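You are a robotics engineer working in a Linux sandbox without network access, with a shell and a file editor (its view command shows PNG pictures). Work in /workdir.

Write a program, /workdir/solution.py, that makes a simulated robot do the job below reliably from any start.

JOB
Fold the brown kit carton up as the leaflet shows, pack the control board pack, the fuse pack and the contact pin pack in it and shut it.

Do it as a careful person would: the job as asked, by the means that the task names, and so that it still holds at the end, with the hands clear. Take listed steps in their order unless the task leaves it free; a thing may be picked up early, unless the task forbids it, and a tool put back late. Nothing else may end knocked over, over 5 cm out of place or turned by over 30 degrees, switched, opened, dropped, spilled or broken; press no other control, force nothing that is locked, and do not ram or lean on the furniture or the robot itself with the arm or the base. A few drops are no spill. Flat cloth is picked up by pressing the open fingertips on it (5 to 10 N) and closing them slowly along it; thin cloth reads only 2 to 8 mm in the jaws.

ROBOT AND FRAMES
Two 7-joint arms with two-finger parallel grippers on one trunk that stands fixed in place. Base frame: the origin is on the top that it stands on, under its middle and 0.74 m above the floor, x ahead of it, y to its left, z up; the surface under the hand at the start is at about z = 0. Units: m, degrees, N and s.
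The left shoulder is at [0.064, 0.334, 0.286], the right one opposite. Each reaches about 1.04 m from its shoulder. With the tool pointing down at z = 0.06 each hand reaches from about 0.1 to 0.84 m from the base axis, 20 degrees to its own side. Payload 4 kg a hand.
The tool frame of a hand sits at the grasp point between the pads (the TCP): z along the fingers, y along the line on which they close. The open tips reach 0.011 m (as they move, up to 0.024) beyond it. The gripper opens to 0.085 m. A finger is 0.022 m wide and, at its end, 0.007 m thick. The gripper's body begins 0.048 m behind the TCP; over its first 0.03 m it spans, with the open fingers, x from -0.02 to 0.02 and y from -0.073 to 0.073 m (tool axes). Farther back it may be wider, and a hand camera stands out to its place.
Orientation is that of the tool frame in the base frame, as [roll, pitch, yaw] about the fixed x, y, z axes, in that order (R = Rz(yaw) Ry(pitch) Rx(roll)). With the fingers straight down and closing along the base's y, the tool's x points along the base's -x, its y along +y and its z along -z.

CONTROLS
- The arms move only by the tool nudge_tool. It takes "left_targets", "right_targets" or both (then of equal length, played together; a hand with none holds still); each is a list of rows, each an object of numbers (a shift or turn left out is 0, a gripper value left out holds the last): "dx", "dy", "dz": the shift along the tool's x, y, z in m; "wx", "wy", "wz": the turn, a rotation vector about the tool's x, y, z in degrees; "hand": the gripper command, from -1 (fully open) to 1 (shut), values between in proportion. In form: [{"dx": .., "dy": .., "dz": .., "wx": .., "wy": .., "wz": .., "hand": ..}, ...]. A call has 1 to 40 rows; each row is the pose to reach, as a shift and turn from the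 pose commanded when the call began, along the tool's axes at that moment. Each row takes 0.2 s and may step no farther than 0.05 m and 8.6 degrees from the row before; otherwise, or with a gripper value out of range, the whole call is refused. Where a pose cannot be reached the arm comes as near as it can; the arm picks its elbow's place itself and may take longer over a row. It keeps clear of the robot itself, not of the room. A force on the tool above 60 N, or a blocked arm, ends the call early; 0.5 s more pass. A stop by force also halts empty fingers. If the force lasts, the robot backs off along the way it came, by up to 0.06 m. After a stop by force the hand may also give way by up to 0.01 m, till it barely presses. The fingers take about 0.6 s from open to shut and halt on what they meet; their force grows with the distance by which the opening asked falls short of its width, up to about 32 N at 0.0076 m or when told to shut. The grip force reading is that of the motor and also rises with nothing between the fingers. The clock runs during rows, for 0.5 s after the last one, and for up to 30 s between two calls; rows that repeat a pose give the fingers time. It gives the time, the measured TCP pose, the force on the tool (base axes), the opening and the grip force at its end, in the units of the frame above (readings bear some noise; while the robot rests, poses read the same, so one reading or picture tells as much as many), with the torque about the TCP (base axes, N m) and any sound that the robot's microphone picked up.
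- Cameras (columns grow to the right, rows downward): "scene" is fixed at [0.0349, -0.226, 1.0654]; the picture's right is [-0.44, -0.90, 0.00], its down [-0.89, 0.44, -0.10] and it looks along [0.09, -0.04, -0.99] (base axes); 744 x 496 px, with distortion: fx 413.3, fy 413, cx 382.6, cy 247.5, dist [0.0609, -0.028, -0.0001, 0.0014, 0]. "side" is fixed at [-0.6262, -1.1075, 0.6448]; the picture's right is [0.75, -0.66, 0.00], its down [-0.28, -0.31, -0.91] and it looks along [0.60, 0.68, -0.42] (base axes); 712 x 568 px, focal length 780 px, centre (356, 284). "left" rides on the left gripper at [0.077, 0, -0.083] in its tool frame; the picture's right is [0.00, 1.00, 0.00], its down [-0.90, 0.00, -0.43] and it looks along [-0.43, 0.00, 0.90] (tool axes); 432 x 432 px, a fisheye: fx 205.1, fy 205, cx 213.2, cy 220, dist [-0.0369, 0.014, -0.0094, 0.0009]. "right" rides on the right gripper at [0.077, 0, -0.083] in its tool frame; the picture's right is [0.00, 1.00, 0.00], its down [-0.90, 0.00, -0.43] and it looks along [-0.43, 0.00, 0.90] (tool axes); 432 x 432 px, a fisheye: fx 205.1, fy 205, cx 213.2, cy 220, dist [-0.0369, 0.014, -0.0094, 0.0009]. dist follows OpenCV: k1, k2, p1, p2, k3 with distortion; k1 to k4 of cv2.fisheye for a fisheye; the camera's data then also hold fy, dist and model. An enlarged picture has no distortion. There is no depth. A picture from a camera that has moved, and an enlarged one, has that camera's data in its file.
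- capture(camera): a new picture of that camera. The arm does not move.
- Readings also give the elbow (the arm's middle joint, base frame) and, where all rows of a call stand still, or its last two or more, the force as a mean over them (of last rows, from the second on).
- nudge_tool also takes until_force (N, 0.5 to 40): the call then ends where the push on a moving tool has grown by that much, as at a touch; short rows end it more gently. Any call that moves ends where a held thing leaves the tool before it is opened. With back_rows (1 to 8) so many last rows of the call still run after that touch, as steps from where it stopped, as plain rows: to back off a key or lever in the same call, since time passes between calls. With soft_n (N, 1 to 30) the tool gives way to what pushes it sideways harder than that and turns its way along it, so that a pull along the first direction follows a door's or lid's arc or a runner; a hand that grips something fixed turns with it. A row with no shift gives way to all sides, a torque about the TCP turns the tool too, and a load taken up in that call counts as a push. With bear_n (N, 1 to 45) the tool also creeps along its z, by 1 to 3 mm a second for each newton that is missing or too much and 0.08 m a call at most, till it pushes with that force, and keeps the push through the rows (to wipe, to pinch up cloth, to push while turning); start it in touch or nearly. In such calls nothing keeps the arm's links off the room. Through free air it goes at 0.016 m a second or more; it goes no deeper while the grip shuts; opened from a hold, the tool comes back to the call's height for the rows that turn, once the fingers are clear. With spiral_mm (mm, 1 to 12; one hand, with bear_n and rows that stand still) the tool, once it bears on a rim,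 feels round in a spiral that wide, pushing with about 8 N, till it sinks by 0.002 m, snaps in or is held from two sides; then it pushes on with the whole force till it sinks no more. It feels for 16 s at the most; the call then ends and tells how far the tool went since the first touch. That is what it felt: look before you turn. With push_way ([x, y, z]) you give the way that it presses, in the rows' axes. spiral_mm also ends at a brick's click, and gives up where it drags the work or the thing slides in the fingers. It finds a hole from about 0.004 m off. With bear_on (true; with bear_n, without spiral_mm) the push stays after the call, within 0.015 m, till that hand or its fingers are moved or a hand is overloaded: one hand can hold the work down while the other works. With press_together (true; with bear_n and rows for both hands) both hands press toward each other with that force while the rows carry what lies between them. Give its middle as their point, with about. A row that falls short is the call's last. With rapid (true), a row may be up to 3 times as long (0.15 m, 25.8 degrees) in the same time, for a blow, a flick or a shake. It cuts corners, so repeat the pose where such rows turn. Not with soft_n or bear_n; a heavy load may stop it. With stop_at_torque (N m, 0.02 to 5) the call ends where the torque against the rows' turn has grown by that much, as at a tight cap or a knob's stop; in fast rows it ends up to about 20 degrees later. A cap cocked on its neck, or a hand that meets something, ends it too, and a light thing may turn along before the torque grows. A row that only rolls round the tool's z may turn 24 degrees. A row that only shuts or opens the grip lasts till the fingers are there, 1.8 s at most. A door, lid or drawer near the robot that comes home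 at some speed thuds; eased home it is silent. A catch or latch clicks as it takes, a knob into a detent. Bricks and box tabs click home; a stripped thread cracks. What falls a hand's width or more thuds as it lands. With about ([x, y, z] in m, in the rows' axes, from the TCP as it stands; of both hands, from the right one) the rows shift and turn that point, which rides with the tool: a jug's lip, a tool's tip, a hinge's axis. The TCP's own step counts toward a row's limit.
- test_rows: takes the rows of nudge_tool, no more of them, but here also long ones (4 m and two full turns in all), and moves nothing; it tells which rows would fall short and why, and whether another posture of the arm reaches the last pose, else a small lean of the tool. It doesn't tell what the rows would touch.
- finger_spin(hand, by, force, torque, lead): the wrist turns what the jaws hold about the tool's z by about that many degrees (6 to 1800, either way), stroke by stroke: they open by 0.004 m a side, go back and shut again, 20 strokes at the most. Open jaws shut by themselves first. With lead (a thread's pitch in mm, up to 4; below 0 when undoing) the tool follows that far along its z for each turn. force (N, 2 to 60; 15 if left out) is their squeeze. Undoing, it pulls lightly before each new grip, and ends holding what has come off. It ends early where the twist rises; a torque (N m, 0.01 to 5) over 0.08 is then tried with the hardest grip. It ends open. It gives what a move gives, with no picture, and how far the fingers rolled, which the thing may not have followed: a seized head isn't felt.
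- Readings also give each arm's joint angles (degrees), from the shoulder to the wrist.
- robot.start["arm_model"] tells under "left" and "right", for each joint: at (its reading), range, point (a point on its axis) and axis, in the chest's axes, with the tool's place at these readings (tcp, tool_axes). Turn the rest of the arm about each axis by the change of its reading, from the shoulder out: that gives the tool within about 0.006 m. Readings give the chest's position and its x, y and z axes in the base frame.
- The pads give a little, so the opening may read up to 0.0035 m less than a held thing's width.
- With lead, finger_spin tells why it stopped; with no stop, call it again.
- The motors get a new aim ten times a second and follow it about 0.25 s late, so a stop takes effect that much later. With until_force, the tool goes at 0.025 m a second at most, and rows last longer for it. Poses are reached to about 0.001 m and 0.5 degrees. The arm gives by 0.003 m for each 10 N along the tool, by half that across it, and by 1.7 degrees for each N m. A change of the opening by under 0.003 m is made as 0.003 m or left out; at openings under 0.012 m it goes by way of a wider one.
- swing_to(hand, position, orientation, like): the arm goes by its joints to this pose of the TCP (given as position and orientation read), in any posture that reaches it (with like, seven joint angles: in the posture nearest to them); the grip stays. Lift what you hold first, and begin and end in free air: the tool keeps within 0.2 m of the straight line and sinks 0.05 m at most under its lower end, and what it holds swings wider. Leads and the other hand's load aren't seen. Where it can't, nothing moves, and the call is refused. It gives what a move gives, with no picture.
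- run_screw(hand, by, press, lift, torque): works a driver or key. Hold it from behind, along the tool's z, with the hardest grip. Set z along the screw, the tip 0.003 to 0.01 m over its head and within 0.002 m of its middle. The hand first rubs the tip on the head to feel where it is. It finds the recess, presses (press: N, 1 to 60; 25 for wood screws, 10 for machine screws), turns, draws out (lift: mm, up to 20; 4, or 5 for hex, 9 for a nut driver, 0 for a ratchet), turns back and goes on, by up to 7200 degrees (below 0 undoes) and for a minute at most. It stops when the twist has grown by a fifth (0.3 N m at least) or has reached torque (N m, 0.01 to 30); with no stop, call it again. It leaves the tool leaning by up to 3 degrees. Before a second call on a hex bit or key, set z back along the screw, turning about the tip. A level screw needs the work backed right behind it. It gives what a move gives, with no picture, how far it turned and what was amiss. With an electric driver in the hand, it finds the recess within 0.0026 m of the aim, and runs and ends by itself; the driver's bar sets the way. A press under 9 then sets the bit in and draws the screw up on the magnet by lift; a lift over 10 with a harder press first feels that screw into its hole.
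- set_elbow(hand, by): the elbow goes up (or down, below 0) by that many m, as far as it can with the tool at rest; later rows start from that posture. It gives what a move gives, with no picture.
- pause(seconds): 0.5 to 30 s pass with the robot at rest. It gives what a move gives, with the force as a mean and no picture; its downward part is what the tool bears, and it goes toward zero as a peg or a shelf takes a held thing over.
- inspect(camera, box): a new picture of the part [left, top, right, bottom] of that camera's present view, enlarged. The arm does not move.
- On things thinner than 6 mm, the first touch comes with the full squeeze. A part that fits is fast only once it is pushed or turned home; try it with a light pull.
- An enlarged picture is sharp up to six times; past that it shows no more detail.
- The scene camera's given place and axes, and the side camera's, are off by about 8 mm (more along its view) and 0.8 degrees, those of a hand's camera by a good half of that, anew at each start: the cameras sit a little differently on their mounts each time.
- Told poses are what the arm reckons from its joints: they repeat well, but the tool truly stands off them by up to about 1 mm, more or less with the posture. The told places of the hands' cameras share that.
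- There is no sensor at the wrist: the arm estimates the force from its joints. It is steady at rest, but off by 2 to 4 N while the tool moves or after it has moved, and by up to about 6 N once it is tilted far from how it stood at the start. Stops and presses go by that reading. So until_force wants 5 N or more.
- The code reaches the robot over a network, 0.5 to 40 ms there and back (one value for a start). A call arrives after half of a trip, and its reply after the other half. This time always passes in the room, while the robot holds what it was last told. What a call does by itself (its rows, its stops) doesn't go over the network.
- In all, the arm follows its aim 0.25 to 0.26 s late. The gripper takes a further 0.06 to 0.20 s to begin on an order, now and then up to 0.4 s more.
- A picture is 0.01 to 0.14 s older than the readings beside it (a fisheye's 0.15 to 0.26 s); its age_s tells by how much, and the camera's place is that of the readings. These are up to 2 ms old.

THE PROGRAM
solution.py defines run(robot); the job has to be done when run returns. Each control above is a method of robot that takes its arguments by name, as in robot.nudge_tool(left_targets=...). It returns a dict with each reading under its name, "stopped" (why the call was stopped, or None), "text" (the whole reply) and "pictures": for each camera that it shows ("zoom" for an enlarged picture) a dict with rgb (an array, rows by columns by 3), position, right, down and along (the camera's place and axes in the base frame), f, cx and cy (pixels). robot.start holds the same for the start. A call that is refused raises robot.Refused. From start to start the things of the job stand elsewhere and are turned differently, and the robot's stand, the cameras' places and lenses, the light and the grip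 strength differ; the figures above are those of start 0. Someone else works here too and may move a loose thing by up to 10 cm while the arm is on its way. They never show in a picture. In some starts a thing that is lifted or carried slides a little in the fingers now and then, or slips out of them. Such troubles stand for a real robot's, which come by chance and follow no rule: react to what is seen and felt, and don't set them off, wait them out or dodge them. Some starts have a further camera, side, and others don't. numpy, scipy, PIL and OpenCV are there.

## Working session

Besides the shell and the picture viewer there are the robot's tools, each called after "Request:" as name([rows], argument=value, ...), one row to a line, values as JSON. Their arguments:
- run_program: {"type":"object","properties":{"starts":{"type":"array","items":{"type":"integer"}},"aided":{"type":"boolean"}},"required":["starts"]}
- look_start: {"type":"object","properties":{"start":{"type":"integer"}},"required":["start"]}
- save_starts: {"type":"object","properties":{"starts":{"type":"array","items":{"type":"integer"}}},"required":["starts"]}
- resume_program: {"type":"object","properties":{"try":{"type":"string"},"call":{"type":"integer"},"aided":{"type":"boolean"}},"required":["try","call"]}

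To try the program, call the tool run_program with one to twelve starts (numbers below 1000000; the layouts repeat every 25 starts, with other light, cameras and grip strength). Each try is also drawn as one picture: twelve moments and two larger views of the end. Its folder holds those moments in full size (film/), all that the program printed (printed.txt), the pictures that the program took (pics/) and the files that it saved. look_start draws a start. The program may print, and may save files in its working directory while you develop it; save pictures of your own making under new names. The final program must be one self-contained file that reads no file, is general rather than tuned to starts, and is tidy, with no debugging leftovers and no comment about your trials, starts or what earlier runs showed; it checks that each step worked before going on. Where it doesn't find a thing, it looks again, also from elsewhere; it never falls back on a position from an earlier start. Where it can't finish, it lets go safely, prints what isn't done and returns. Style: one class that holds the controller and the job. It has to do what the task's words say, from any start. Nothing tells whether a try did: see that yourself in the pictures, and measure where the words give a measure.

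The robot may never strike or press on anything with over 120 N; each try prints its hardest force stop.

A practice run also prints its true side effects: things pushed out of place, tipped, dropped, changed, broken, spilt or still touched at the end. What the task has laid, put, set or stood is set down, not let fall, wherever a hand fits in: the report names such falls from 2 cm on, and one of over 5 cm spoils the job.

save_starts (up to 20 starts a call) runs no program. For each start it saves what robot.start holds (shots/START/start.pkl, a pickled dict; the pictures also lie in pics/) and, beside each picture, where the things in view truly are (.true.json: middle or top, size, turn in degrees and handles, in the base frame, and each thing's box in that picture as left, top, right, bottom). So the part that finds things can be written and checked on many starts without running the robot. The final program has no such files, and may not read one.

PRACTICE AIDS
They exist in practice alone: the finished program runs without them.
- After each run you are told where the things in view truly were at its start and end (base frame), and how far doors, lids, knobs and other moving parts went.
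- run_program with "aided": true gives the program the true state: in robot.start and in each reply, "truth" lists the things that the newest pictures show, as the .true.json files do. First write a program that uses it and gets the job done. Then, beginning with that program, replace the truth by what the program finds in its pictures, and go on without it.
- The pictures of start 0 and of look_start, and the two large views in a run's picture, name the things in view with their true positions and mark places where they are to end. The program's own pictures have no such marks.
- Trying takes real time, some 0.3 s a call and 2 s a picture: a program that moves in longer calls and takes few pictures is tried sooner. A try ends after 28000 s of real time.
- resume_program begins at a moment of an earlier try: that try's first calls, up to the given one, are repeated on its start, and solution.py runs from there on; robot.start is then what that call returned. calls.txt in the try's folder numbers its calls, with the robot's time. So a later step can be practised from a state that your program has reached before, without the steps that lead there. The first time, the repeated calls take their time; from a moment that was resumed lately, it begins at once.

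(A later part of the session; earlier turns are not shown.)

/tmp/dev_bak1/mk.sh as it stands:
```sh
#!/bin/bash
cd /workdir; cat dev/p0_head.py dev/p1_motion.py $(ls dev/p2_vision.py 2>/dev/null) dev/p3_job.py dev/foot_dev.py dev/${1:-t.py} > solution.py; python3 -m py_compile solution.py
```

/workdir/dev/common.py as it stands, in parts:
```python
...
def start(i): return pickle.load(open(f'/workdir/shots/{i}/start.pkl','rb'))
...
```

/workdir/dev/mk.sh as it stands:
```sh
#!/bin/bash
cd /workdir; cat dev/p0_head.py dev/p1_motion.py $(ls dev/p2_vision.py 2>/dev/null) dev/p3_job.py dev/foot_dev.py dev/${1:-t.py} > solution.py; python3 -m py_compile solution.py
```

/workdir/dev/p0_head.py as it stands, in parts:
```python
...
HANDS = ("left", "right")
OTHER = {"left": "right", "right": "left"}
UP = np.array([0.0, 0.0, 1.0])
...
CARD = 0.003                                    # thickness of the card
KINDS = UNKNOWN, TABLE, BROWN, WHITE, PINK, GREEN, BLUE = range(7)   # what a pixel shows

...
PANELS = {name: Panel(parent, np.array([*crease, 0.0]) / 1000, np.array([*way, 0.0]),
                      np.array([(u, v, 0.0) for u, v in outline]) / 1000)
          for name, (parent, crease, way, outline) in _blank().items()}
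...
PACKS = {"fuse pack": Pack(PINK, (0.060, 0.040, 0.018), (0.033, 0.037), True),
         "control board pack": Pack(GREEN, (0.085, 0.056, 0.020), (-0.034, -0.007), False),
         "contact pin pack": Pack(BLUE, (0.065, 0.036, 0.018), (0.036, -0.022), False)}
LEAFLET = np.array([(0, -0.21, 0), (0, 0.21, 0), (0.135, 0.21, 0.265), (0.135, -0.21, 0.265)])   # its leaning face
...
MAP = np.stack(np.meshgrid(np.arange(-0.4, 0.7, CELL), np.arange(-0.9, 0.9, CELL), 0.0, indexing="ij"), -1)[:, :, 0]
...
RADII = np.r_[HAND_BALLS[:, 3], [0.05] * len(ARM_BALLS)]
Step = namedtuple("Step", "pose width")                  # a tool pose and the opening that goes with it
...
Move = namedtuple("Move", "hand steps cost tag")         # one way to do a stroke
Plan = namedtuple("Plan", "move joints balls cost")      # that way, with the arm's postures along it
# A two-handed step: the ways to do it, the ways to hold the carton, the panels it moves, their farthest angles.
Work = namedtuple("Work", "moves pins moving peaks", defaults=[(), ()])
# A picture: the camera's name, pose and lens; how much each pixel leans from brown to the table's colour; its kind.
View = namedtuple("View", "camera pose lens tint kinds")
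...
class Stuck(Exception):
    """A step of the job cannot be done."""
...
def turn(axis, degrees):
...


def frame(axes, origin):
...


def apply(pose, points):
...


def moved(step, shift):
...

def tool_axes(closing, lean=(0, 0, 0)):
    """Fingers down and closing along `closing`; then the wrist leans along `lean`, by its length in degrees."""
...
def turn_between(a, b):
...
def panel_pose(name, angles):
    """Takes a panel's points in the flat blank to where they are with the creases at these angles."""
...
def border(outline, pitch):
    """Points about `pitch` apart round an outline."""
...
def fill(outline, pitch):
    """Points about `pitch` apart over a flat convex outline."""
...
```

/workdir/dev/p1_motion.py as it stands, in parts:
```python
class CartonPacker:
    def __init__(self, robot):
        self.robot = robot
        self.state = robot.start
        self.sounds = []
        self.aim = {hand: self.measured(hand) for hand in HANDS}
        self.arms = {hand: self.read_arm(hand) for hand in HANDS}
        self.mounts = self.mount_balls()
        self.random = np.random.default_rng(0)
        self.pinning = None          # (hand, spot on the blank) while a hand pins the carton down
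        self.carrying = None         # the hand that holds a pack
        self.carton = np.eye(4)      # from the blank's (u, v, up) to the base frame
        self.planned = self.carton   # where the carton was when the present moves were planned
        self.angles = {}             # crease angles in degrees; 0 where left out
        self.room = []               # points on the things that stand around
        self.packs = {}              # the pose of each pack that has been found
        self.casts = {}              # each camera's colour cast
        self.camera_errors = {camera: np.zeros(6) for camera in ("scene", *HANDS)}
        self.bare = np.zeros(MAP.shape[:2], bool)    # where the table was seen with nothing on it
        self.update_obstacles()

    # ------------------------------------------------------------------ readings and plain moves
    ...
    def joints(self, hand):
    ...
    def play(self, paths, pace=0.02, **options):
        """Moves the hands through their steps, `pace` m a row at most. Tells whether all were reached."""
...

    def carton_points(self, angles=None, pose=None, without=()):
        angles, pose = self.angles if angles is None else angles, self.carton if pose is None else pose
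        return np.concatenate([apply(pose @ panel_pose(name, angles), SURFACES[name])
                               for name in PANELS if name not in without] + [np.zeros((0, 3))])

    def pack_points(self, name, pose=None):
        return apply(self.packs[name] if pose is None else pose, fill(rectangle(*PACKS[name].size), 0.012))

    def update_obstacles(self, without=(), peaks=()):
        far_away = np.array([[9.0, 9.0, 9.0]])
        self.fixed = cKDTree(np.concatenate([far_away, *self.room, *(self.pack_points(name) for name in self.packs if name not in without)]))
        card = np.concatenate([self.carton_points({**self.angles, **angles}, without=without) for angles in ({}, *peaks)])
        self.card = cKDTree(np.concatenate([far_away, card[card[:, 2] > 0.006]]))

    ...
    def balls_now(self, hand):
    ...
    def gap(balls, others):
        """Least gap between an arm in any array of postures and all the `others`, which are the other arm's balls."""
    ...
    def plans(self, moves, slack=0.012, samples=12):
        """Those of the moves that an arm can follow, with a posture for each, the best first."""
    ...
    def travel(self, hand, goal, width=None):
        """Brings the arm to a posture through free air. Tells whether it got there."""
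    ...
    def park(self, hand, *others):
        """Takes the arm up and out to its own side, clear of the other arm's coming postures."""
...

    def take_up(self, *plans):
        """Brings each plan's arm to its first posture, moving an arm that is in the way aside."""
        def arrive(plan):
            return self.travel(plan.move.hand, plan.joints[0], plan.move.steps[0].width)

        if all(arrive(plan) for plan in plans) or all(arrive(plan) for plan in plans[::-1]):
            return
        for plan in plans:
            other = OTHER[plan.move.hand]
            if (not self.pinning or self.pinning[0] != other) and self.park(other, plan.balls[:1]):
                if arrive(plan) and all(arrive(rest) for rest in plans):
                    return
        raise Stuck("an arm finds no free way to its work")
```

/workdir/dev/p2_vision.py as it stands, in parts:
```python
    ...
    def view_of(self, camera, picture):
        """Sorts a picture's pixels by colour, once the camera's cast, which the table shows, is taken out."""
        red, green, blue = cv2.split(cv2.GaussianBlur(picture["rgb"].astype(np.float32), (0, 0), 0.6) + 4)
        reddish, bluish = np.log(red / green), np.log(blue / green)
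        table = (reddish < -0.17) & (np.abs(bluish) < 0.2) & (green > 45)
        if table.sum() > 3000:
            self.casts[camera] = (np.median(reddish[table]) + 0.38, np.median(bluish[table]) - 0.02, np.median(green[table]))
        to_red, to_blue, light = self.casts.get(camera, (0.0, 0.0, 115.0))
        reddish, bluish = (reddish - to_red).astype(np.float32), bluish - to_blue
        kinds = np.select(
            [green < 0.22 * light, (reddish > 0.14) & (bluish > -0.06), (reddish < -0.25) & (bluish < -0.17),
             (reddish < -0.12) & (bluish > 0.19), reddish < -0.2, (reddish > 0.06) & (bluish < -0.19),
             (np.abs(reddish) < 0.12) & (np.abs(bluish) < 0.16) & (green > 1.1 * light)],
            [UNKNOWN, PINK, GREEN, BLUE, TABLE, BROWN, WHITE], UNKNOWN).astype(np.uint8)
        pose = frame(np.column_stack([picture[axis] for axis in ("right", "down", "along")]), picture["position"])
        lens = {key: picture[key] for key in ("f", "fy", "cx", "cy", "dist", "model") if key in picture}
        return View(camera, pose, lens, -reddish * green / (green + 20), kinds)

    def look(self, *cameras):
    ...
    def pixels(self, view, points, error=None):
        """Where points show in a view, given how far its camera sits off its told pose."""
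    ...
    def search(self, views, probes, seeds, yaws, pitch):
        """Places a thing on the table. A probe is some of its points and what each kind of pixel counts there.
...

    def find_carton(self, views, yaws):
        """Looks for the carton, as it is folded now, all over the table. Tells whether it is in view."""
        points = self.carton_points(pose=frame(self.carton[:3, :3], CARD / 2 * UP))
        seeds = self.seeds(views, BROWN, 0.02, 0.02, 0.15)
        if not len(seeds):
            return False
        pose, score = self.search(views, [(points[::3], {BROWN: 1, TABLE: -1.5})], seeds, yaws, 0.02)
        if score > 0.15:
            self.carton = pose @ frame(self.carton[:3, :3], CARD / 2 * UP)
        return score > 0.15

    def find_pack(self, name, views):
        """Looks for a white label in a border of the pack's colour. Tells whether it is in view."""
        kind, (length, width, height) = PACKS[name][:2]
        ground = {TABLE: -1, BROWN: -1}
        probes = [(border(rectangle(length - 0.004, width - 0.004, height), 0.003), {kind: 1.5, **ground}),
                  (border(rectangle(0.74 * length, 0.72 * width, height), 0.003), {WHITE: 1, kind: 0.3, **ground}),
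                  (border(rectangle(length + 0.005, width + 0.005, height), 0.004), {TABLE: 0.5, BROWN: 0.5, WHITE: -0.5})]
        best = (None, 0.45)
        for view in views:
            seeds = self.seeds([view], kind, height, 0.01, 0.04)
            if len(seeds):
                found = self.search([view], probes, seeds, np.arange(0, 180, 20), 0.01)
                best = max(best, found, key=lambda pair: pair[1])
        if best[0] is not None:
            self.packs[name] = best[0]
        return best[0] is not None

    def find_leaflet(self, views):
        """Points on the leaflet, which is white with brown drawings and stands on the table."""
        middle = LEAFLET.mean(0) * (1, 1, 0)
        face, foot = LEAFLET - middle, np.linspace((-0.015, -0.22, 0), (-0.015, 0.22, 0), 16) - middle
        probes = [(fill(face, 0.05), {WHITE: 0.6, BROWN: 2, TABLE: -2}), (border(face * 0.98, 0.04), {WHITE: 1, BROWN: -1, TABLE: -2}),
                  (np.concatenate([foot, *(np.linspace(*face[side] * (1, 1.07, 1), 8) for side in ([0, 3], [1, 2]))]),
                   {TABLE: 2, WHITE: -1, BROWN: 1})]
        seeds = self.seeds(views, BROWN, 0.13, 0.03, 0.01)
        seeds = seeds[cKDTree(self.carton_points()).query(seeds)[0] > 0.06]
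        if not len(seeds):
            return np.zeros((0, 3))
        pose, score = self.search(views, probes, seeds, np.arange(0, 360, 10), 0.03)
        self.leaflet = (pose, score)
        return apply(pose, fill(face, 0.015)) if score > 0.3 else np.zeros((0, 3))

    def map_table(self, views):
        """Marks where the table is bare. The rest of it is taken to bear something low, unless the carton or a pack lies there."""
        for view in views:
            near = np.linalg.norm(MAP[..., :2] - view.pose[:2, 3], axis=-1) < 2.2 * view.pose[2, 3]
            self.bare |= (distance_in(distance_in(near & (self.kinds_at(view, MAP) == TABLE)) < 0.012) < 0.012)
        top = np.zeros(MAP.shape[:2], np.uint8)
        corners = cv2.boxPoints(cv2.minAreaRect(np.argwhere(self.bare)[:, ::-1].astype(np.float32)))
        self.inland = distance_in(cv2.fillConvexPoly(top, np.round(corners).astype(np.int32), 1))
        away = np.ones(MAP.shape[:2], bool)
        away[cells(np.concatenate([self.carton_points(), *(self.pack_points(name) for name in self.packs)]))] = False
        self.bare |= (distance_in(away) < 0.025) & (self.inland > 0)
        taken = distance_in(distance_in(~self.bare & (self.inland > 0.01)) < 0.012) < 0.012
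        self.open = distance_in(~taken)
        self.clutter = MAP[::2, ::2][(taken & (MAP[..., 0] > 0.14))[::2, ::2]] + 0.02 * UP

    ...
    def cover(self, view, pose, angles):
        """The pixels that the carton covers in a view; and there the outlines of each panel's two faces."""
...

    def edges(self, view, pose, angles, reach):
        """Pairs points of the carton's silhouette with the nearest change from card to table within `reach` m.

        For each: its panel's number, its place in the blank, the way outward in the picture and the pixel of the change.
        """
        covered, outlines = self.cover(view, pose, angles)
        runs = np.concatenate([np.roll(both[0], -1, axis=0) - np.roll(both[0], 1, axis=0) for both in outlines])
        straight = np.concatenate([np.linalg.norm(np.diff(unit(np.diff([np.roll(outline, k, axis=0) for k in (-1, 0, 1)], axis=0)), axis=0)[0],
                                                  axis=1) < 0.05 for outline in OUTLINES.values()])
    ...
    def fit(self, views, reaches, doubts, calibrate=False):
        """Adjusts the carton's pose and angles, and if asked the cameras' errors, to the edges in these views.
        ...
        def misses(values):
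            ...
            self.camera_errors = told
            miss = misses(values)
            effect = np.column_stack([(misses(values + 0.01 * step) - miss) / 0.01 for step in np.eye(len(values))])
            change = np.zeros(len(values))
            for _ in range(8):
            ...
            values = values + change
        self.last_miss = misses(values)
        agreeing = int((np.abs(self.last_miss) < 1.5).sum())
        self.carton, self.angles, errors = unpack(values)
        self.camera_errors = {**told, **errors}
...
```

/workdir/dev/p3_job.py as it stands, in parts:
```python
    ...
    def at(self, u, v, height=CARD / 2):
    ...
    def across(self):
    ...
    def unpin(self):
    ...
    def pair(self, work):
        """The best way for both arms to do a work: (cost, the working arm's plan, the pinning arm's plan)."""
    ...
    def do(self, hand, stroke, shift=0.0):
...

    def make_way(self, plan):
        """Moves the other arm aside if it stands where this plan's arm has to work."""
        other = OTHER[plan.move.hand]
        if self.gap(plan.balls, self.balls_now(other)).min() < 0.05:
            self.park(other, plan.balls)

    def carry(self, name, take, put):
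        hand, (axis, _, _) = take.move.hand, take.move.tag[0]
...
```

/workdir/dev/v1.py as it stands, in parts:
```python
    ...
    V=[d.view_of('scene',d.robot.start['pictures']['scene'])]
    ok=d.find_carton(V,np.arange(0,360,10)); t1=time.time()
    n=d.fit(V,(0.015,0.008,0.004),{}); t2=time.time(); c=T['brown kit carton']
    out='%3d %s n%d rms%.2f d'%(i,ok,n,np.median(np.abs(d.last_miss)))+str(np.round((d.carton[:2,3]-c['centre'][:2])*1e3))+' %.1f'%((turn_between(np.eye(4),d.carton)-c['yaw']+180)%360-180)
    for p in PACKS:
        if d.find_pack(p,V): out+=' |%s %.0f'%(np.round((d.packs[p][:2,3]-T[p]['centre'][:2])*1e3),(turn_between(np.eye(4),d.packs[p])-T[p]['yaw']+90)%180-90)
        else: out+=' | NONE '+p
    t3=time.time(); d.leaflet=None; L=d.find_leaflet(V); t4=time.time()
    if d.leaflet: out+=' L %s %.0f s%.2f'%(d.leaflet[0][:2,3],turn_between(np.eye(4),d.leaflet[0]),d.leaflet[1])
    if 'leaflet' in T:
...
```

View /workdir/dev/s1.png

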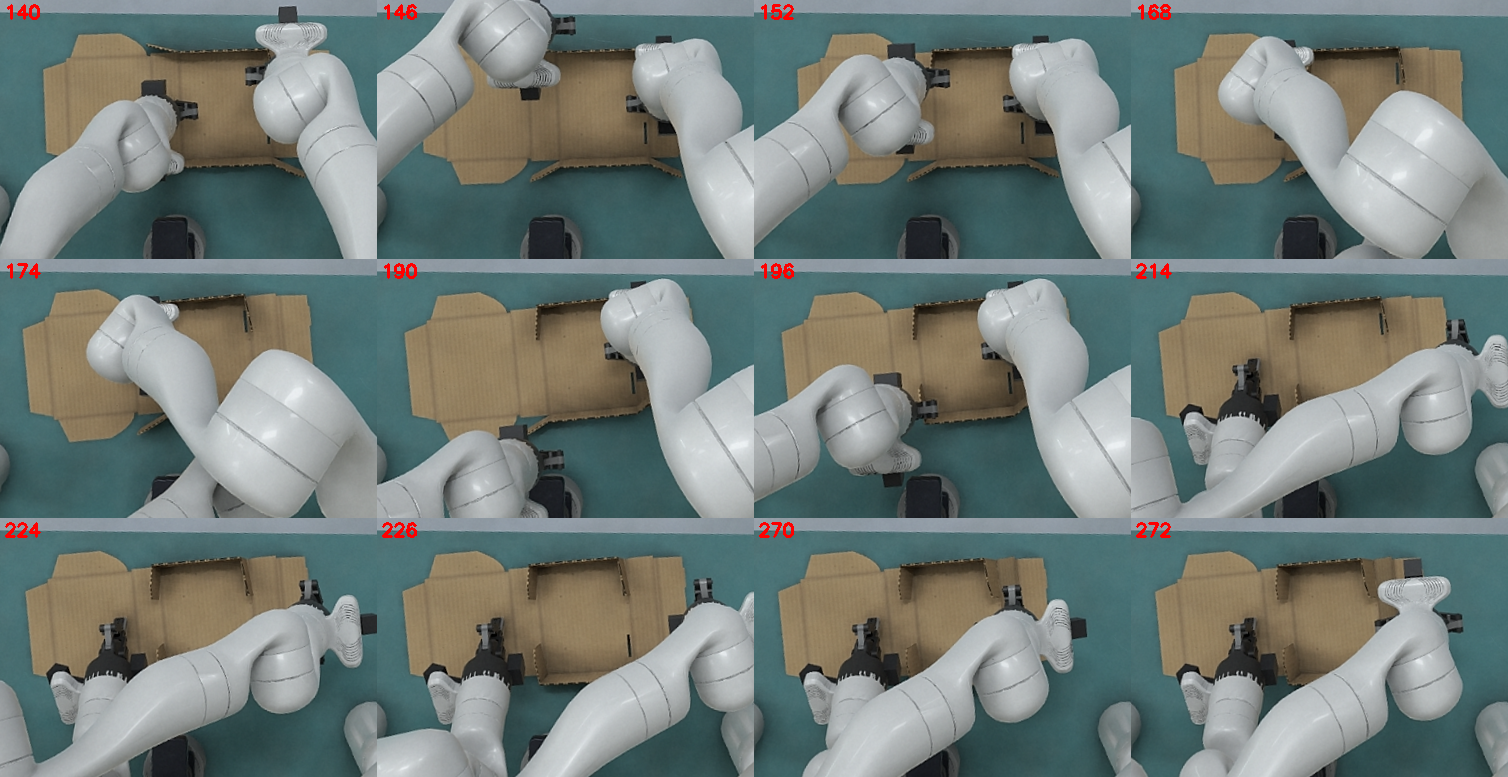

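```bash
cd /workdir/dev; cp -r /workdir/dev /tmp/dev_bak2; python3 - <<'E'
s=open('p0_head.py').read()
s=s.replace("KINDS = UNKNOWN, TABLE, BROWN, WHITE, PINK, GREEN, BLUE = range(7)   # what a pixel shows","KINDS = UNKNOWN, TABLE, BROWN, WHITE, BY_ARM, PINK, GREEN, BLUE = range(8)   # what a pixel shows")
s=s.replace('''Work = namedtuple("Work", "moves pins moving peaks", defaults=[(), ()])
''','''Work = namedtuple("Work", "moves pins moving", defaults=[()])
# A fold: the works that can make it, how one is played, the angles that it leaves, the least that will do.
Fold = namedtuple("Fold", "name works play after least")
''').replace("the ways to hold the carton, the panels it moves, their farthest angles.","the ways to hold the carton meanwhile, the panels that it moves.")
open('p0_head.py','w').write(s)

s=open('p1_motion.py').read()
s=s.replace('''    def update_obstacles(self, without=(), peaks=()):
        far_away = np.array([[9.0, 9.0, 9.0]])
        self.fixed = cKDTree(np.concatenate([far_away, *self.room, *(self.pack_points(name) for name in self.packs if name not in without)]))
        card = np.concatenate([self.carton_points({**self.angles, **angles}, without=without) for angles in ({}, *peaks)])
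''','''    def update_obstacles(self, without=()):
        far_away = np.array([[9.0, 9.0, 9.0]])
        packs = [self.pack_points(name) for name in self.packs if name not in without]
        self.fixed = cKDTree(np.concatenate([far_away, self.leaflet, self.clutter, *packs]))
        card = self.carton_points(without=without)
''')
s=s.replace('''        self.room = []               # points on the things that stand around
''','''        self.leaflet = self.clutter = np.zeros((0, 3))   # points on the leaflet, and on other things that lie around
''')
s=s.replace('''        self.carton = np.eye(4)      # from''','''        self.carton = frame(np.eye(3), CARD / 2 * UP)    # from''')
s=s.replace('''        self.bare = np.zeros(MAP.shape[:2], bool)    # where the table was seen with nothing on it
''','''        self.bare = np.zeros(MAP.shape[:2], bool)        # where the table was seen with nothing on it
        self.inland = self.open = np.zeros(MAP.shape[:2])   # how far a place is from the table's edge, and from things
''')
s=s.replace("def carton_points(self, angles=None, pose=None, without=()):\n        angles, pose = self.angles if angles is None else angles, self.carton if pose is None else pose\n        return np.concatenate([apply(pose @ panel_pose(name, angles)","def carton_points(self, pose=None, without=()):\n        pose = self.carton if pose is None else pose\n        return np.concatenate([apply(pose @ panel_pose(name, self.angles)")
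s=s.replace('''    def pack_points(self, name, pose=None):
        return apply(self.packs[name] if pose is None else pose,''','''    def pack_points(self, name):
        return apply(self.packs[name],''')
s=s.replace('''    def take_up(self, *plans):''','''    def make_way(self, plan):
        """Moves the other arm aside if it stands where this plan's arm has to work."""
        other = OTHER[plan.move.hand]
        if self.gap(plan.balls, self.balls_now(other)).min() < 0.05:
            self.park(other, plan.balls)

    def take_up(self, *plans):''')
open('p1_motion.py','w').write(s)

s=open('p2_vision.py').read()
s=s.replace('''        return View(camera, pose, lens, -reddish * green / (green + 20), kinds)
''','''        view = View(camera, pose, lens, -reddish * green / (green + 20), kinds)
        balls = np.concatenate([self.mounts, *(np.column_stack([self.balls_now(hand), RADII]) for hand in HANDS)])
        offsets, robot = balls[:, :3] - pose[:3, 3], np.zeros_like(kinds)
        for pixel, depth, radius in zip(self.pixels(view, balls[:, :3]), offsets @ pose[:3, 2], balls[:, 3]):
            if depth > 0.12:
                cv2.circle(robot, np.clip(pixel, -2000, 2000).astype(int), int(lens["f"] * (radius + 0.02) / depth), 1, -1)
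        kinds[(kinds == WHITE) & (robot > 0)] = BY_ARM
        return view
''')
a=s.index("    def find_carton"); b=s.index("    def find_pack")
s=s[:a]+'''    def find_carton(self, views):
        """Looks for the carton, as it is folded now, all over the table. Tells whether it is in view."""
        upright, angles = frame(self.carton[:3, :3], CARD / 2 * UP), self.angles
        probes = [(self.carton_points(upright)[::3], {BROWN: 1, TABLE: -1.5})]
        seeds, found = self.seeds(views, BROWN, 0.02, 0.02, 0.15), [(15, self.carton)]
        for first in range(0, 360, 60) if len(seeds) else ():
            self.carton = self.search(views, probes, seeds, np.arange(first, first + 60, 10), 0.02)[0] @ upright
            agreeing = self.fit(views, (0.02, 0.01, 0.005), {})
            self.angles = angles
            found.append((agreeing / (1 + 10 * self.mismatch(views)), self.carton))
        best = max(found, key=lambda pair: pair[0])
        self.carton = best[1]
        return best is not found[0]

'''+s[b:]
s=s.replace("{WHITE: 1, kind: 0.3, **ground}","{WHITE: 1, BY_ARM: 1, kind: 0.3, **ground}")
a=s.index("    def find_leaflet"); b=s.index("    def map_table")
s=s[:a]+'''    def find_leaflet(self, views):
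        """The leaflet is white with brown drawings. It stands beyond the carton or behind it, and faces it."""
        views = [view._replace(kinds=view.kinds * ~cv2.dilate(self.cover(view, self.carton, self.angles)[0], None, iterations=4).astype(bool))
                 for view in views]
        middle = LEAFLET.mean(0) * (1, 1, 0)
        face, foot = LEAFLET - middle, np.linspace((-0.015, -0.22, 0), (-0.015, 0.22, 0), 16) - middle
        probes = [(fill(face, 0.05), {WHITE: 0.6, BROWN: 2, TABLE: -2}), (border(face * 0.98, 0.04), {WHITE: 1, BROWN: -1, TABLE: -2}),
                  (np.concatenate([foot, *(np.linspace(*face[side] * (1, 1.07, 1), 8) for side in ([0, 3], [1, 2]))]), {TABLE: 2, WHITE: -1})]
        seeds = self.seeds(views, BROWN, 0.13, 0.03, 0.01)
        beyond = seeds[:, 0] > self.carton[0, 3]
        found = [self.search(views, probes, some, np.arange(-40, 41, 10) + facing, 0.03)
                 for some, facing in ((seeds[beyond], 0), (seeds[~beyond], 180)) if len(some)]
        if found:
            self.leaflet = apply(max(found, key=lambda pair: pair[1])[0], fill(face, 0.015))

'''+s[b:]
s=s.replace("        self.last_miss = misses(values)\n        agreeing = int((np.abs(self.last_miss) < 1.5).sum())\n","        agreeing = int((np.abs(misses(values)) < 1.5).sum())\n")
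s=s.replace('''    def edges(self, view''','''    def mismatch(self, views, angles=None):
        """Table seen where the carton should be and card seen beside it, as a share of the card seen on it."""
        right = wrong = 0.0
        for view in views:
            covered = self.cover(view, self.carton, angles or self.angles)[0]
            beside = cv2.dilate(covered, None, iterations=25) > cv2.dilate(covered, None, iterations=2)
            weight = 1 / (covered.sum() + 3000)
            right += weight * (view.kinds[covered > 0] == BROWN).sum()
            wrong += weight * ((view.kinds[cv2.erode(covered, None, iterations=2) > 0] == TABLE).sum() + (view.kinds[beside] == BROWN).sum())
        return (wrong + 0.001) / (right + 0.001)

    def edges(self, view''')
s+='''    def follow(self, views, folded):
        """Brings the carton's pose up to date, with the creases that were just folded. Tells whether the views bear it out."""
        pose, angles = self.carton, self.angles
        self.fit(views, (0.02, 0.012), {})
        self.angles = angles
        for name in folded:
            def doubt(angle):
                return self.mismatch(views, {**angles, name: angle}) + abs(angle - angles[name]) / 9000

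            self.angles = {**self.angles, name: min([angles[name], *range(-24, 110, 8)], key=doubt)}
        agreeing = self.fit(views, (0.012, 0.006, 0.003, 0.002), dict.fromkeys(folded, 7))
        if agreeing > 25 and self.mismatch(views) < 0.04:
            return True
        self.carton, self.angles = pose, angles
        return False

    def track(self, cameras=HANDS, folded=()):
        """Looks where the carton is now; if these cameras do not show that, with more and from farther away."""
        views = self.look(*cameras)
        if not self.follow(views, folded):
            views += self.look(*(camera for camera in self.camera_errors if camera not in cameras))
            if not self.follow(views, folded) and not (self.find_carton(views) and self.follow(views, folded)):
                self.clear_view()
                views = self.look(*self.camera_errors)
                if not self.find_carton(views):
                    raise Stuck("the carton is not to be seen")
                if not self.follow(views, folded) and not self.follow(views, [name for name in PANELS if self.angles.get(name, 0) > 5]):
                    raise Stuck("the carton does not look as it should")
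        self.update_obstacles()

    # ------------------------------------------------------------------ the first look

    def clear_view(self):
        """Takes both arms out to their sides."""
        self.unpin()
        for hand in HANDS:
            self.park(hand, np.tile([0.3, 0.0, 0.5], (1, len(RADII), 1)))

    def look_from(self, hands, target, yaws, height):
        """Takes a hand's camera to where it looks at the target, and gives what it sees."""
        moves = []
        for hand, yaw, lean, x, y in product(hands, yaws, (0, 18, -18), (-0.06, 0, 0.06, 0.14), (-0.1, 0, 0.1)):
            closing = turn(UP, yaw)[:, 1]
            step = Step(frame(tool_axes(closing, lean * np.cross(closing, UP)), (target[0] + x, target[1] + y, height)), self.aim[hand].width)
            eye, way = apply(step.pose, (0.077, 0, -0.083)), step.pose[:3, :3] @ (-0.2, 0, 1)
            moves.append(Move(hand, [step], (np.linalg.norm(eye - way * eye[2] / way[2] - target) / 0.1) ** 2, None))
        for plan in self.plans(moves, slack=-0.015)[:2]:
            self.make_way(plan)
            if self.travel(plan.move.hand, plan.joints[0]):
                return self.look(plan.move.hand)
        return []

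    def take_stock(self, views):
        self.find_leaflet(views)
        for name in PACKS:
            self.find_pack(name, views)
        self.map_table(views)
        self.update_obstacles()

    def calibrate(self):
        """The flat blank, seen from all round, tells how each camera sits. Gives the views; none if the blank was moved."""
        scene = self.look("scene")
        if not self.find_carton(scene):
            return []
        by_scene, close = self.carton, []
        for hand in HANDS:
            for yaw, height in ((0, 0.13), (90, 0.2), (180, 0.13), (270, 0.2)):
                close += self.look_from([hand], self.at(0, 0.04), (yaw, yaw - 25, yaw + 25), height)
        self.clear_view()
        scene += self.look("scene")
        self.fit(scene[1:], (0.02, 0.008, 0.004), {})
        if np.abs(self.carton - by_scene)[:3, 3].max() > 0.004 or self.mismatch(scene) > 0.15 or not self.find_carton(close):
            return []
        self.camera_errors["scene"] = self.camera_errors["scene"] + np.r_[(self.carton - by_scene)[:3, 3] @ scene[0].pose[:3, :3], 0, 0, 0]
        self.fit(scene + close, (0.015, 0.008, 0.004, 0.003, 0.002), {}, calibrate=True)
        self.angles = {}
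        return scene + close if self.mismatch(close) < 0.04 else []

    def survey(self):
        views = [self.view_of("scene", self.robot.start["pictures"]["scene"])]
        if self.find_carton(views):
            self.find_leaflet(views)
            self.update_obstacles()
        self.play({hand: [moved(self.aim[hand], 0.05 * UP)] for hand in HANDS})
        self.clear_view()
        views += self.look("scene")
        if self.find_carton(views[1:]):
            self.find_leaflet(views)
            self.update_obstacles()
        for _ in range(3):
            more = self.calibrate()
            if more:
                if self.across[0] < 0:
                    self.carton = self.carton @ np.diag([-1, 1, 1, 1])
                return self.take_stock(views + more)
        raise Stuck("the flat carton is not to be seen")

'''
open('p2_vision.py','w').write(s)
E
python3 - <<'E'
s=open('/workdir/dev/v1.py').read()
s=s.replace("d.find_carton(V,np.arange(0,360,10))","d.find_carton(V)").replace("rms%.2f","mm%.3f").replace("np.median(np.abs(d.last_miss))","d.mismatch(V)")
s=s.replace("d.leaflet=None; L=d.find_leaflet(V)","d.find_leaflet(V); L=d.leaflet").replace("    if d.leaflet: out+=' L %s %.0f s%.2f'%(d.leaflet[0][:2,3],turn_between(np.eye(4),d.leaflet[0]),d.leaflet[1])","    if len(L): out+=' L %s'%L[0,:2]")
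s=s.replace("        else: out+=' | NONE '+p","        else: out+=' | NONE'").replace("if d.find_pack(p,V): out+=' |%s %.0f'%","if d.find_pack(p,V): _=' |%s %.0f'%")
open('/workdir/dev/v1.py','w').write(s)
E
./mk.sh; export OMP_NUM_THREADS=1 OPENBLAS_NUM_THREADS=1; python3 v1.py 'range(25)' | cut -c1-120
```

```text
  0 True n86 mm0.001 d[-3. 14.] 0.2 L [ 0.359 -0.311] T [ 0.361 -0.318] -19 1.6 0.1 0.2 0.1
  1 True n167 mm0.001 d[-3. -6.] 0.2 | NONE L [-0.199  0.134] 1.4 0.0 0.1 0.1
  2 True n156 mm0.001 d[17.  8.] 0.4 L [ 0.424 -0.326] T [ 0.402 -0.334] -4 1.2 0.0 0.2 0.0
  3 True n146 mm0.002 d[ 12. -11.] 0.1 L [-0.182  0.277] 1.2 0.0 0.2 0.1
  4 True n173 mm0.027 d[  6. -14.] 0.0 L [0.453 0.179] T [0.439 0.195] -4 1.3 0.0 0.1 0.1
  5 True n180 mm0.001 d[ 5. -2.] -0.8 L [-0.143  0.053] 1.4 0.1 0.2 0.1
  6 True n127 mm0.002 d[-18.   2.] -0.8 L [ 0.414 -0.226] T [ 0.436 -0.23 ] 0 1.1 0.0 0.1 0.0
  7 True n118 mm0.001 d[7. 2.] -0.1 L [-0.182 -0.006] 1.5 0.1 0.2 0.1
  8 True n74 mm0.009 d[  1. -17.] 0.5 L [ 0.372 -0.18 ] T [ 0.358 -0.172] 13 1.2 0.0 0.2 0.1
  9 True n155 mm0.001 d[ 5. 14.] 0.2 L [-0.156 -0.06 ] 1.1 0.0 0.1 0.1
 10 True n135 mm0.007 d[  7. -13.] 0.5 L [ 0.318 -0.138] T [ 0.301 -0.129] -3 1.1 0.0 0.1 0.1
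 11 True n93 mm0.044 d[7. 7.] -0.2 L [ 0.373 -0.249] T [ 0.353 -0.255] -2 1.1 0.0 0.1 0.0
 12 True n120 mm0.001 d[7. 9.] 0.4 L [-0.193  0.26 ] 1.1 0.0 0.1 0.1
 13 True n113 mm0.001 d[ -7. -29.] -1.4 L [ 0.448 -0.352] T [ 0.451 -0.318] 3 1.0 0.0 0.1 0.0
 14 True n159 mm0.001 d[-12. -16.] 0.3 | NONE L [-0.212  0.2  ] 1.1 0.0 0.1 0.1
 15 True n127 mm0.001 d[-2. -3.] -0.6 L [-0.182  0.173] 1.0 0.0 0.1 0.0
 16 True n173 mm0.001 d[-4. 12.] 0.6 L [-0.154 -0.253] 1.1 0.0 0.1 0.1
 17 True n124 mm0.020 d[-5.  4.] 0.6 L [-0.171  0.   ] 1.1 0.0 0.2 0.1
 18 True n146 mm0.001 d[7. 2.] -0.5 L [-0.242  0.344] 1.1 0.0 0.1 0.1
 19 True n85 mm0.004 d[  6. -15.] -2.7 L [ 0.382 -0.212] T [ 0.367 -0.196] -12 1.0 0.0 0.1 0.1
 20 True n84 mm0.018 d[17.  3.] 0.6 L [ 0.352 -0.139] T [ 0.32  -0.147] 7 1.1 0.0 0.1 0.1
 21 True n135 mm0.001 d[  1. -10.] 0.4 L [-0.205 -0.287] 1.2 0.1 0.1 0.1
 22 True n131 mm0.002 d[-3. -5.] 0.6 | NONE L [ 0.371 -0.162] T [ 0.368 -0.158] 15 1.2 0.0 0.2 0.1
 23 True n86 mm0.006 d[-16.   7.] 0.8 L [-0.18  0.14] 1.1 0.0 0.2 0.0
 24 True n138 mm0.001 d[-5. 10.] 1.1 L [-0.099 -0.274] 1.3 0.0 0.1 0.1
```

```bash
cd /workdir/dev; ls; cat mk.sh; cat p0_head.py
```

```text
blank.png
col.py
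common.py
e1.py
fake.py
foot_dev.py
kin.py
lib0.py
log.sh
maps.py
mk.sh
p0_head.py
p1_motion.py
p2_vision.py
p3_job.py
s1.png
s2.png
sheet.py
t.py
t2.py
v1.py
why.py
zs.py
#!/bin/bash
cd /workdir; cat dev/p0_head.py dev/p1_motion.py $(ls dev/p2_vision.py 2>/dev/null) dev/p3_job.py dev/foot_dev.py dev/${1:-t.py} > solution.py; python3 -m py_compile solution.py
"""Folds the kit carton up as its leaflet shows, packs the three packs in it and shuts it."""
import re
from collections import namedtuple
from itertools import product

import cv2
import numpy as np
from scipy.optimize import least_squares
from scipy.spatial import cKDTree
from scipy.spatial.transform import Rotation

HANDS = ("left", "right")
OTHER = {"left": "right", "right": "left"}
UP = np.array([0.0, 0.0, 1.0])
WIDE = 0.085                                    # full opening of a gripper
FINGER_WIDTH, FINGER_THICK = 0.022, 0.007
CARD = 0.003                                    # thickness of the card
KINDS = UNKNOWN, TABLE, BROWN, WHITE, BY_ARM, PINK, GREEN, BLUE = range(8)   # what a pixel shows


def _both_halves(half):
    return half + [(-u, v) for u, v in reversed(half)]


def _blank():
    """The flat blank in mm; u runs across it, v from the front wall to the lid.

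    For each panel: its parent, a point of its crease, the way from the crease outward, its outline.
    """
    def strip(parent, way, half):
        return parent, (0, half[0][1]), (0, way), _both_halves(half)

    panels = {
        "floor": (None, (0, 0), (0, 1), _both_halves([(91.5, -76.7), (91.5, 76.7)])),
        "front": strip("floor", -1, [(93, -76.7), (93, -124.7)]),
        "rim": strip("front", -1, [(88.7, -124.7), (88.7, -131.2)]),
        "inner": strip("rim", -1, [(88.5, -131.2), (85.7, -176.2), (68, -176.2), (66, -179.5),
                                   (35, -179.5), (33, -176.2)]),
        "back": strip("floor", 1, [(91.5, 76.7), (91.5, 124.5)]),
        "lid": strip("back", 1, [(87.3, 124.5), (87.3, 267.6)]),
        "flap": strip("lid", 1, [(82, 267.6), (70.7, 307)]),
    }
    for sign, end in ((1, "far"), (-1, "near")):
        for name, parent, crease, way, outline in (
            ("side", "floor", (91.5, 0), (1, 0), [(91.5, -73.5), (139.5, -73.5), (139.5, 73.5), (91.5, 73.5)]),
            ("front ear", end + " side", (116, -73.3), (0, -1),
             [(94.6, -73.3), (137.5, -73.3), (137.5, -111.5), (127.5, -131.7), (94.6, -131.7)]),
            ("back ear", end + " side", (116, 73.3), (0, 1),
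             [(94.6, 73.3), (137.5, 73.3), (137.5, 107.5), (127.5, 127.5), (94.6, 127.5)]),
            ("wing", "lid", (87, 210), (1, 0),
             [(87, 131), (95, 132.5), (103, 138), (112, 148), (120, 160), (127, 175), (127, 245.5), (87, 260)]),
        ):
            panels[f"{end} {name}"] = (parent, (sign * crease[0], crease[1]), (sign * way[0], way[1]),
                                       [(sign * u, v) for u, v in outline])
    return panels


Panel = namedtuple("Panel", "parent crease way outline")
PANELS = {name: Panel(parent, np.array([*crease, 0.0]) / 1000, np.array([*way, 0.0]),
                      np.array([(u, v, 0.0) for u, v in outline]) / 1000)
          for name, (parent, crease, way, outline) in _blank().items()}

# The packs in the order of packing: colour; length, width and height; where each goes in the carton (u, v);
# and whether it lies there with its length across, in which case it is gripped by its ends.
Pack = namedtuple("Pack", "kind size place across")
PACKS = {"fuse pack": Pack(PINK, (0.060, 0.040, 0.018), (0.033, 0.037), True),
         "control board pack": Pack(GREEN, (0.085, 0.056, 0.020), (-0.034, -0.007), False),
         "contact pin pack": Pack(BLUE, (0.065, 0.036, 0.018), (0.036, -0.022), False)}
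LEAFLET = np.array([(0, -0.21, 0), (0, 0.21, 0), (0.135, 0.21, 0.265), (0.135, -0.21, 0.265)])   # its leaning face

CELL = 0.005                                    # the map of the table
MAP = np.stack(np.meshgrid(np.arange(-0.4, 0.7, CELL), np.arange(-0.9, 0.9, CELL), 0.0, indexing="ij"), -1)[:, :, 0]

# Balls round a hand, in its tool frame: x, y, z, radius, and the share of the opening that adds to y.
HAND_BALLS = np.array(
    [(0, s * y, z, r, s * k) for s in (1, -1) for y, z, r, k in
     ((0.004, 0.010, 0.012, 0.5), (0.008, -0.012, 0.014, 0.5), (0.020, -0.036, 0.020, 0.4), (0.040, -0.062, 0.022, 0.15))]
    + [(0, 0, -0.075, 0.038, 0), (0, 0, -0.12, 0.042, 0), (0, 0, -0.17, 0.044, 0), (0, 0, -0.215, 0.044, 0),
       (0, 0, -0.26, 0.046, 0), (0.082, 0, -0.092, 0.022, 0), (-0.05, 0, -0.066, 0.02, 0), (-0.05, 0, -0.095, 0.02, 0),
       (0.055, 0.025, -0.16, 0.026, 0), (0.055, -0.025, -0.16, 0.026, 0),
       (0.02, 0, 0.008, 0.03, 0), (-0.02, 0, 0.008, 0.03, 0)])
FINGER_BALLS, LOAD_BALLS = [0, 1, 4, 5], [len(HAND_BALLS) - 2, len(HAND_BALLS) - 1]
ARM_BALLS = [(1, 3, k) for k in (0.3, 0.48, 0.66, 0.84, 1.0)] + [(3, 5, k) for k in (0.2, 0.4, 0.6, 0.8, 1.0)]
RADII = np.r_[HAND_BALLS[:, 3], [0.05] * len(ARM_BALLS)]

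Step = namedtuple("Step", "pose width")                  # a tool pose and the opening that goes with it
Stroke = namedtuple("Stroke", "steps pace hold", defaults=[0])   # steps played in one go, then a rest in s
Move = namedtuple("Move", "hand steps cost tag")         # one way to do a stroke
Plan = namedtuple("Plan", "move joints balls cost")      # that way, with the arm's postures along it
# A two-handed step: the ways to do it, the ways to hold the carton meanwhile, the panels that it moves.
Work = namedtuple("Work", "moves pins moving", defaults=[()])
# A fold: the works that can make it, how one is played, the angles that it leaves, the least that will do.
Fold = namedtuple("Fold", "name works play after least")
# A picture: the camera's name, pose and lens; how much each pixel leans from brown to the table's colour; its kind.
View = namedtuple("View", "camera pose lens tint kinds")
LID = ("back", "lid", "flap", "far wing", "near wing")
FRONT = ("front", "rim", "inner")


class Stuck(Exception):
    """A step of the job cannot be done."""


def unit(v):
    v = np.asarray(v, float)
    return v / np.linalg.norm(v, axis=-1, keepdims=True)


def turn(axis, degrees):
    x, y, z = axis
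    cross = np.array([[0, -z, y], [z, 0, -x], [-y, x, 0]]) / np.sqrt(x * x + y * y + z * z)
    return np.eye(3) + np.sin(np.radians(degrees)) * cross + (1 - np.cos(np.radians(degrees))) * cross @ cross


def frame(axes, origin):
    pose = np.eye(4)
    pose[:3, :3], pose[:3, 3] = axes, origin
    return pose


def apply(pose, points):
    return np.asarray(points, float) @ pose[:3, :3].T + pose[:3, 3]


def moved(step, shift):
    return Step(frame(step.pose[:3, :3], step.pose[:3, 3] + shift), step.width)


def tool_axes(closing, lean=(0, 0, 0)):
    """Fingers down and closing along `closing`; then the wrist leans along `lean`, by its length in degrees."""
    y = unit(closing)
    axes = np.column_stack([np.cross(y, -UP), y, -UP])
    size = np.linalg.norm(lean)
    return turn(np.cross(UP, lean), size) @ axes if size > 1e-9 else axes


def tip_length(width):
    """How far the fingertips reach beyond the TCP at this opening."""
    return 0.024 - 0.057 * (1 - np.sqrt(1 - (width / 0.114 - 0.087) ** 2))


def tip_at(point, axes, width=0.0):
    return Step(frame(axes, np.asarray(point) - tip_length(width) * axes[:, 2]), width)


def tip_of(step):
    return apply(step.pose, (0, 0, tip_length(step.width)))


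def tip_corner(axes, toward):
    """From the middle of the shut fingertips to their edge or corner that reaches farthest that way."""
    share = np.clip(unit(toward) @ axes[:, :2] / 0.05, -1, 1)
    return axes[:, :2] @ (share * (FINGER_WIDTH / 2, FINGER_THICK))


def open_tip(axes, finger, toward):
    """From the middle between the wide open fingertips to the point of the one on the `finger` side
    that reaches farthest that way."""
    side = np.sign(axes[:, 1] @ finger)
    corners = np.array([(x, side * (WIDE / 2 + y), z) for x in (-0.01, 0.01) for y, z in ((0, 0), (0.007, 0), (0.0115, -0.003))]) @ axes.T
    reach = corners @ unit(toward)
    return corners[reach > reach.max() - 0.0005].mean(0)


def move_of(hand, strokes, cost):
    strokes = [Stroke(*stroke) for stroke in strokes]
    return Move(hand, [step for stroke in strokes for step in stroke.steps], cost, strokes)


def steps_between(a, b, length, degrees=7.0):
    """Even steps from a to b (without a), with the fingertips on a straight line."""
    spin = Rotation.from_matrix(a.pose[:3, :3].T @ b.pose[:3, :3]).as_rotvec()
    start, end = tip_of(a), tip_of(b)
    count = int(max(np.linalg.norm(end - start) / length, np.degrees(np.linalg.norm(spin)) / degrees) - 1e-6) + 1
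    return [tip_at(start + k * (end - start), a.pose[:3, :3] @ Rotation.from_rotvec(k * spin).as_matrix(),
                   a.width + k * (b.width - a.width)) for k in np.arange(1, count + 1) / count]


def on_table(x, y, yaw):
    return frame(turn(UP, yaw), (x, y, 0))


def shifted(pose, x, y, yaw):
    """A pose turned about its own origin and shifted, both in the plane of the table."""
    return frame(turn(UP, yaw) @ pose[:3, :3], pose[:3, 3] + (x, y, 0))


def turn_between(a, b):
    spin = b[:3, :3] @ a[:3, :3].T
    return np.degrees(np.arctan2(spin[1, 0], spin[0, 0]))


def panel_pose(name, angles):
    """Takes a panel's points in the flat blank to where they are with the creases at these angles."""
    panel = PANELS[name]
    if panel.parent is None:
        return np.eye(4)
    fold = turn((panel.way[1], -panel.way[0], 0), angles.get(name, 0.0))
    return panel_pose(panel.parent, angles) @ frame(fold, panel.crease - fold @ panel.crease)


def rectangle(length, width, height):
    return np.array([(1, 1, 2), (-1, 1, 2), (-1, -1, 2), (1, -1, 2)]) * (length, width, height) / 2


def border(outline, pitch):
    """Points about `pitch` apart round an outline."""
    return np.concatenate([np.linspace(a, b, int(np.linalg.norm(b - a) / pitch) + 1, endpoint=False)
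                           for a, b in zip(outline, np.roll(outline, -1, axis=0))])


def fill(outline, pitch):
    """Points about `pitch` apart over a flat convex outline."""
    middle = np.mean(outline, axis=0)
    rings = int(np.linalg.norm(outline - middle, axis=1).max() / pitch) + 1
    return np.concatenate([middle[None]] + [border(middle + k * (outline - middle), pitch) for k in np.arange(1, rings + 1) / rings])


def cells(points):
    """The map's cells under these points."""
    index = np.round((np.asarray(points)[..., :2] - MAP[0, 0, :2]) / CELL).astype(int)
    return tuple(np.moveaxis(np.clip(index, 0, np.array(MAP.shape[:2]) - 1), -1, 0))


def distance_in(area):
    """For each cell of the map, how far it lies inside the area."""
    return CELL * cv2.distanceTransform(area.astype(np.uint8), cv2.DIST_L2, 5)


def sample(picture, pixels):
    pixels = np.clip(pixels, -9, 9999).astype(np.float32)
    if picture.dtype == np.float32:
        return cv2.remap(picture, pixels, None, cv2.INTER_LINEAR)
    column, row = np.moveaxis(np.round(pixels).astype(int), -1, 0)
    inside = (row >= 0) & (row < picture.shape[0]) & (column >= 0) & (column < picture.shape[1])
    return picture[row * inside, column * inside] * inside


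OUTLINES = {name: border(panel.outline, 0.007) for name, panel in PANELS.items()}
SURFACES = {name: fill(panel.outline, 0.014) for name, panel in PANELS.items()}
```

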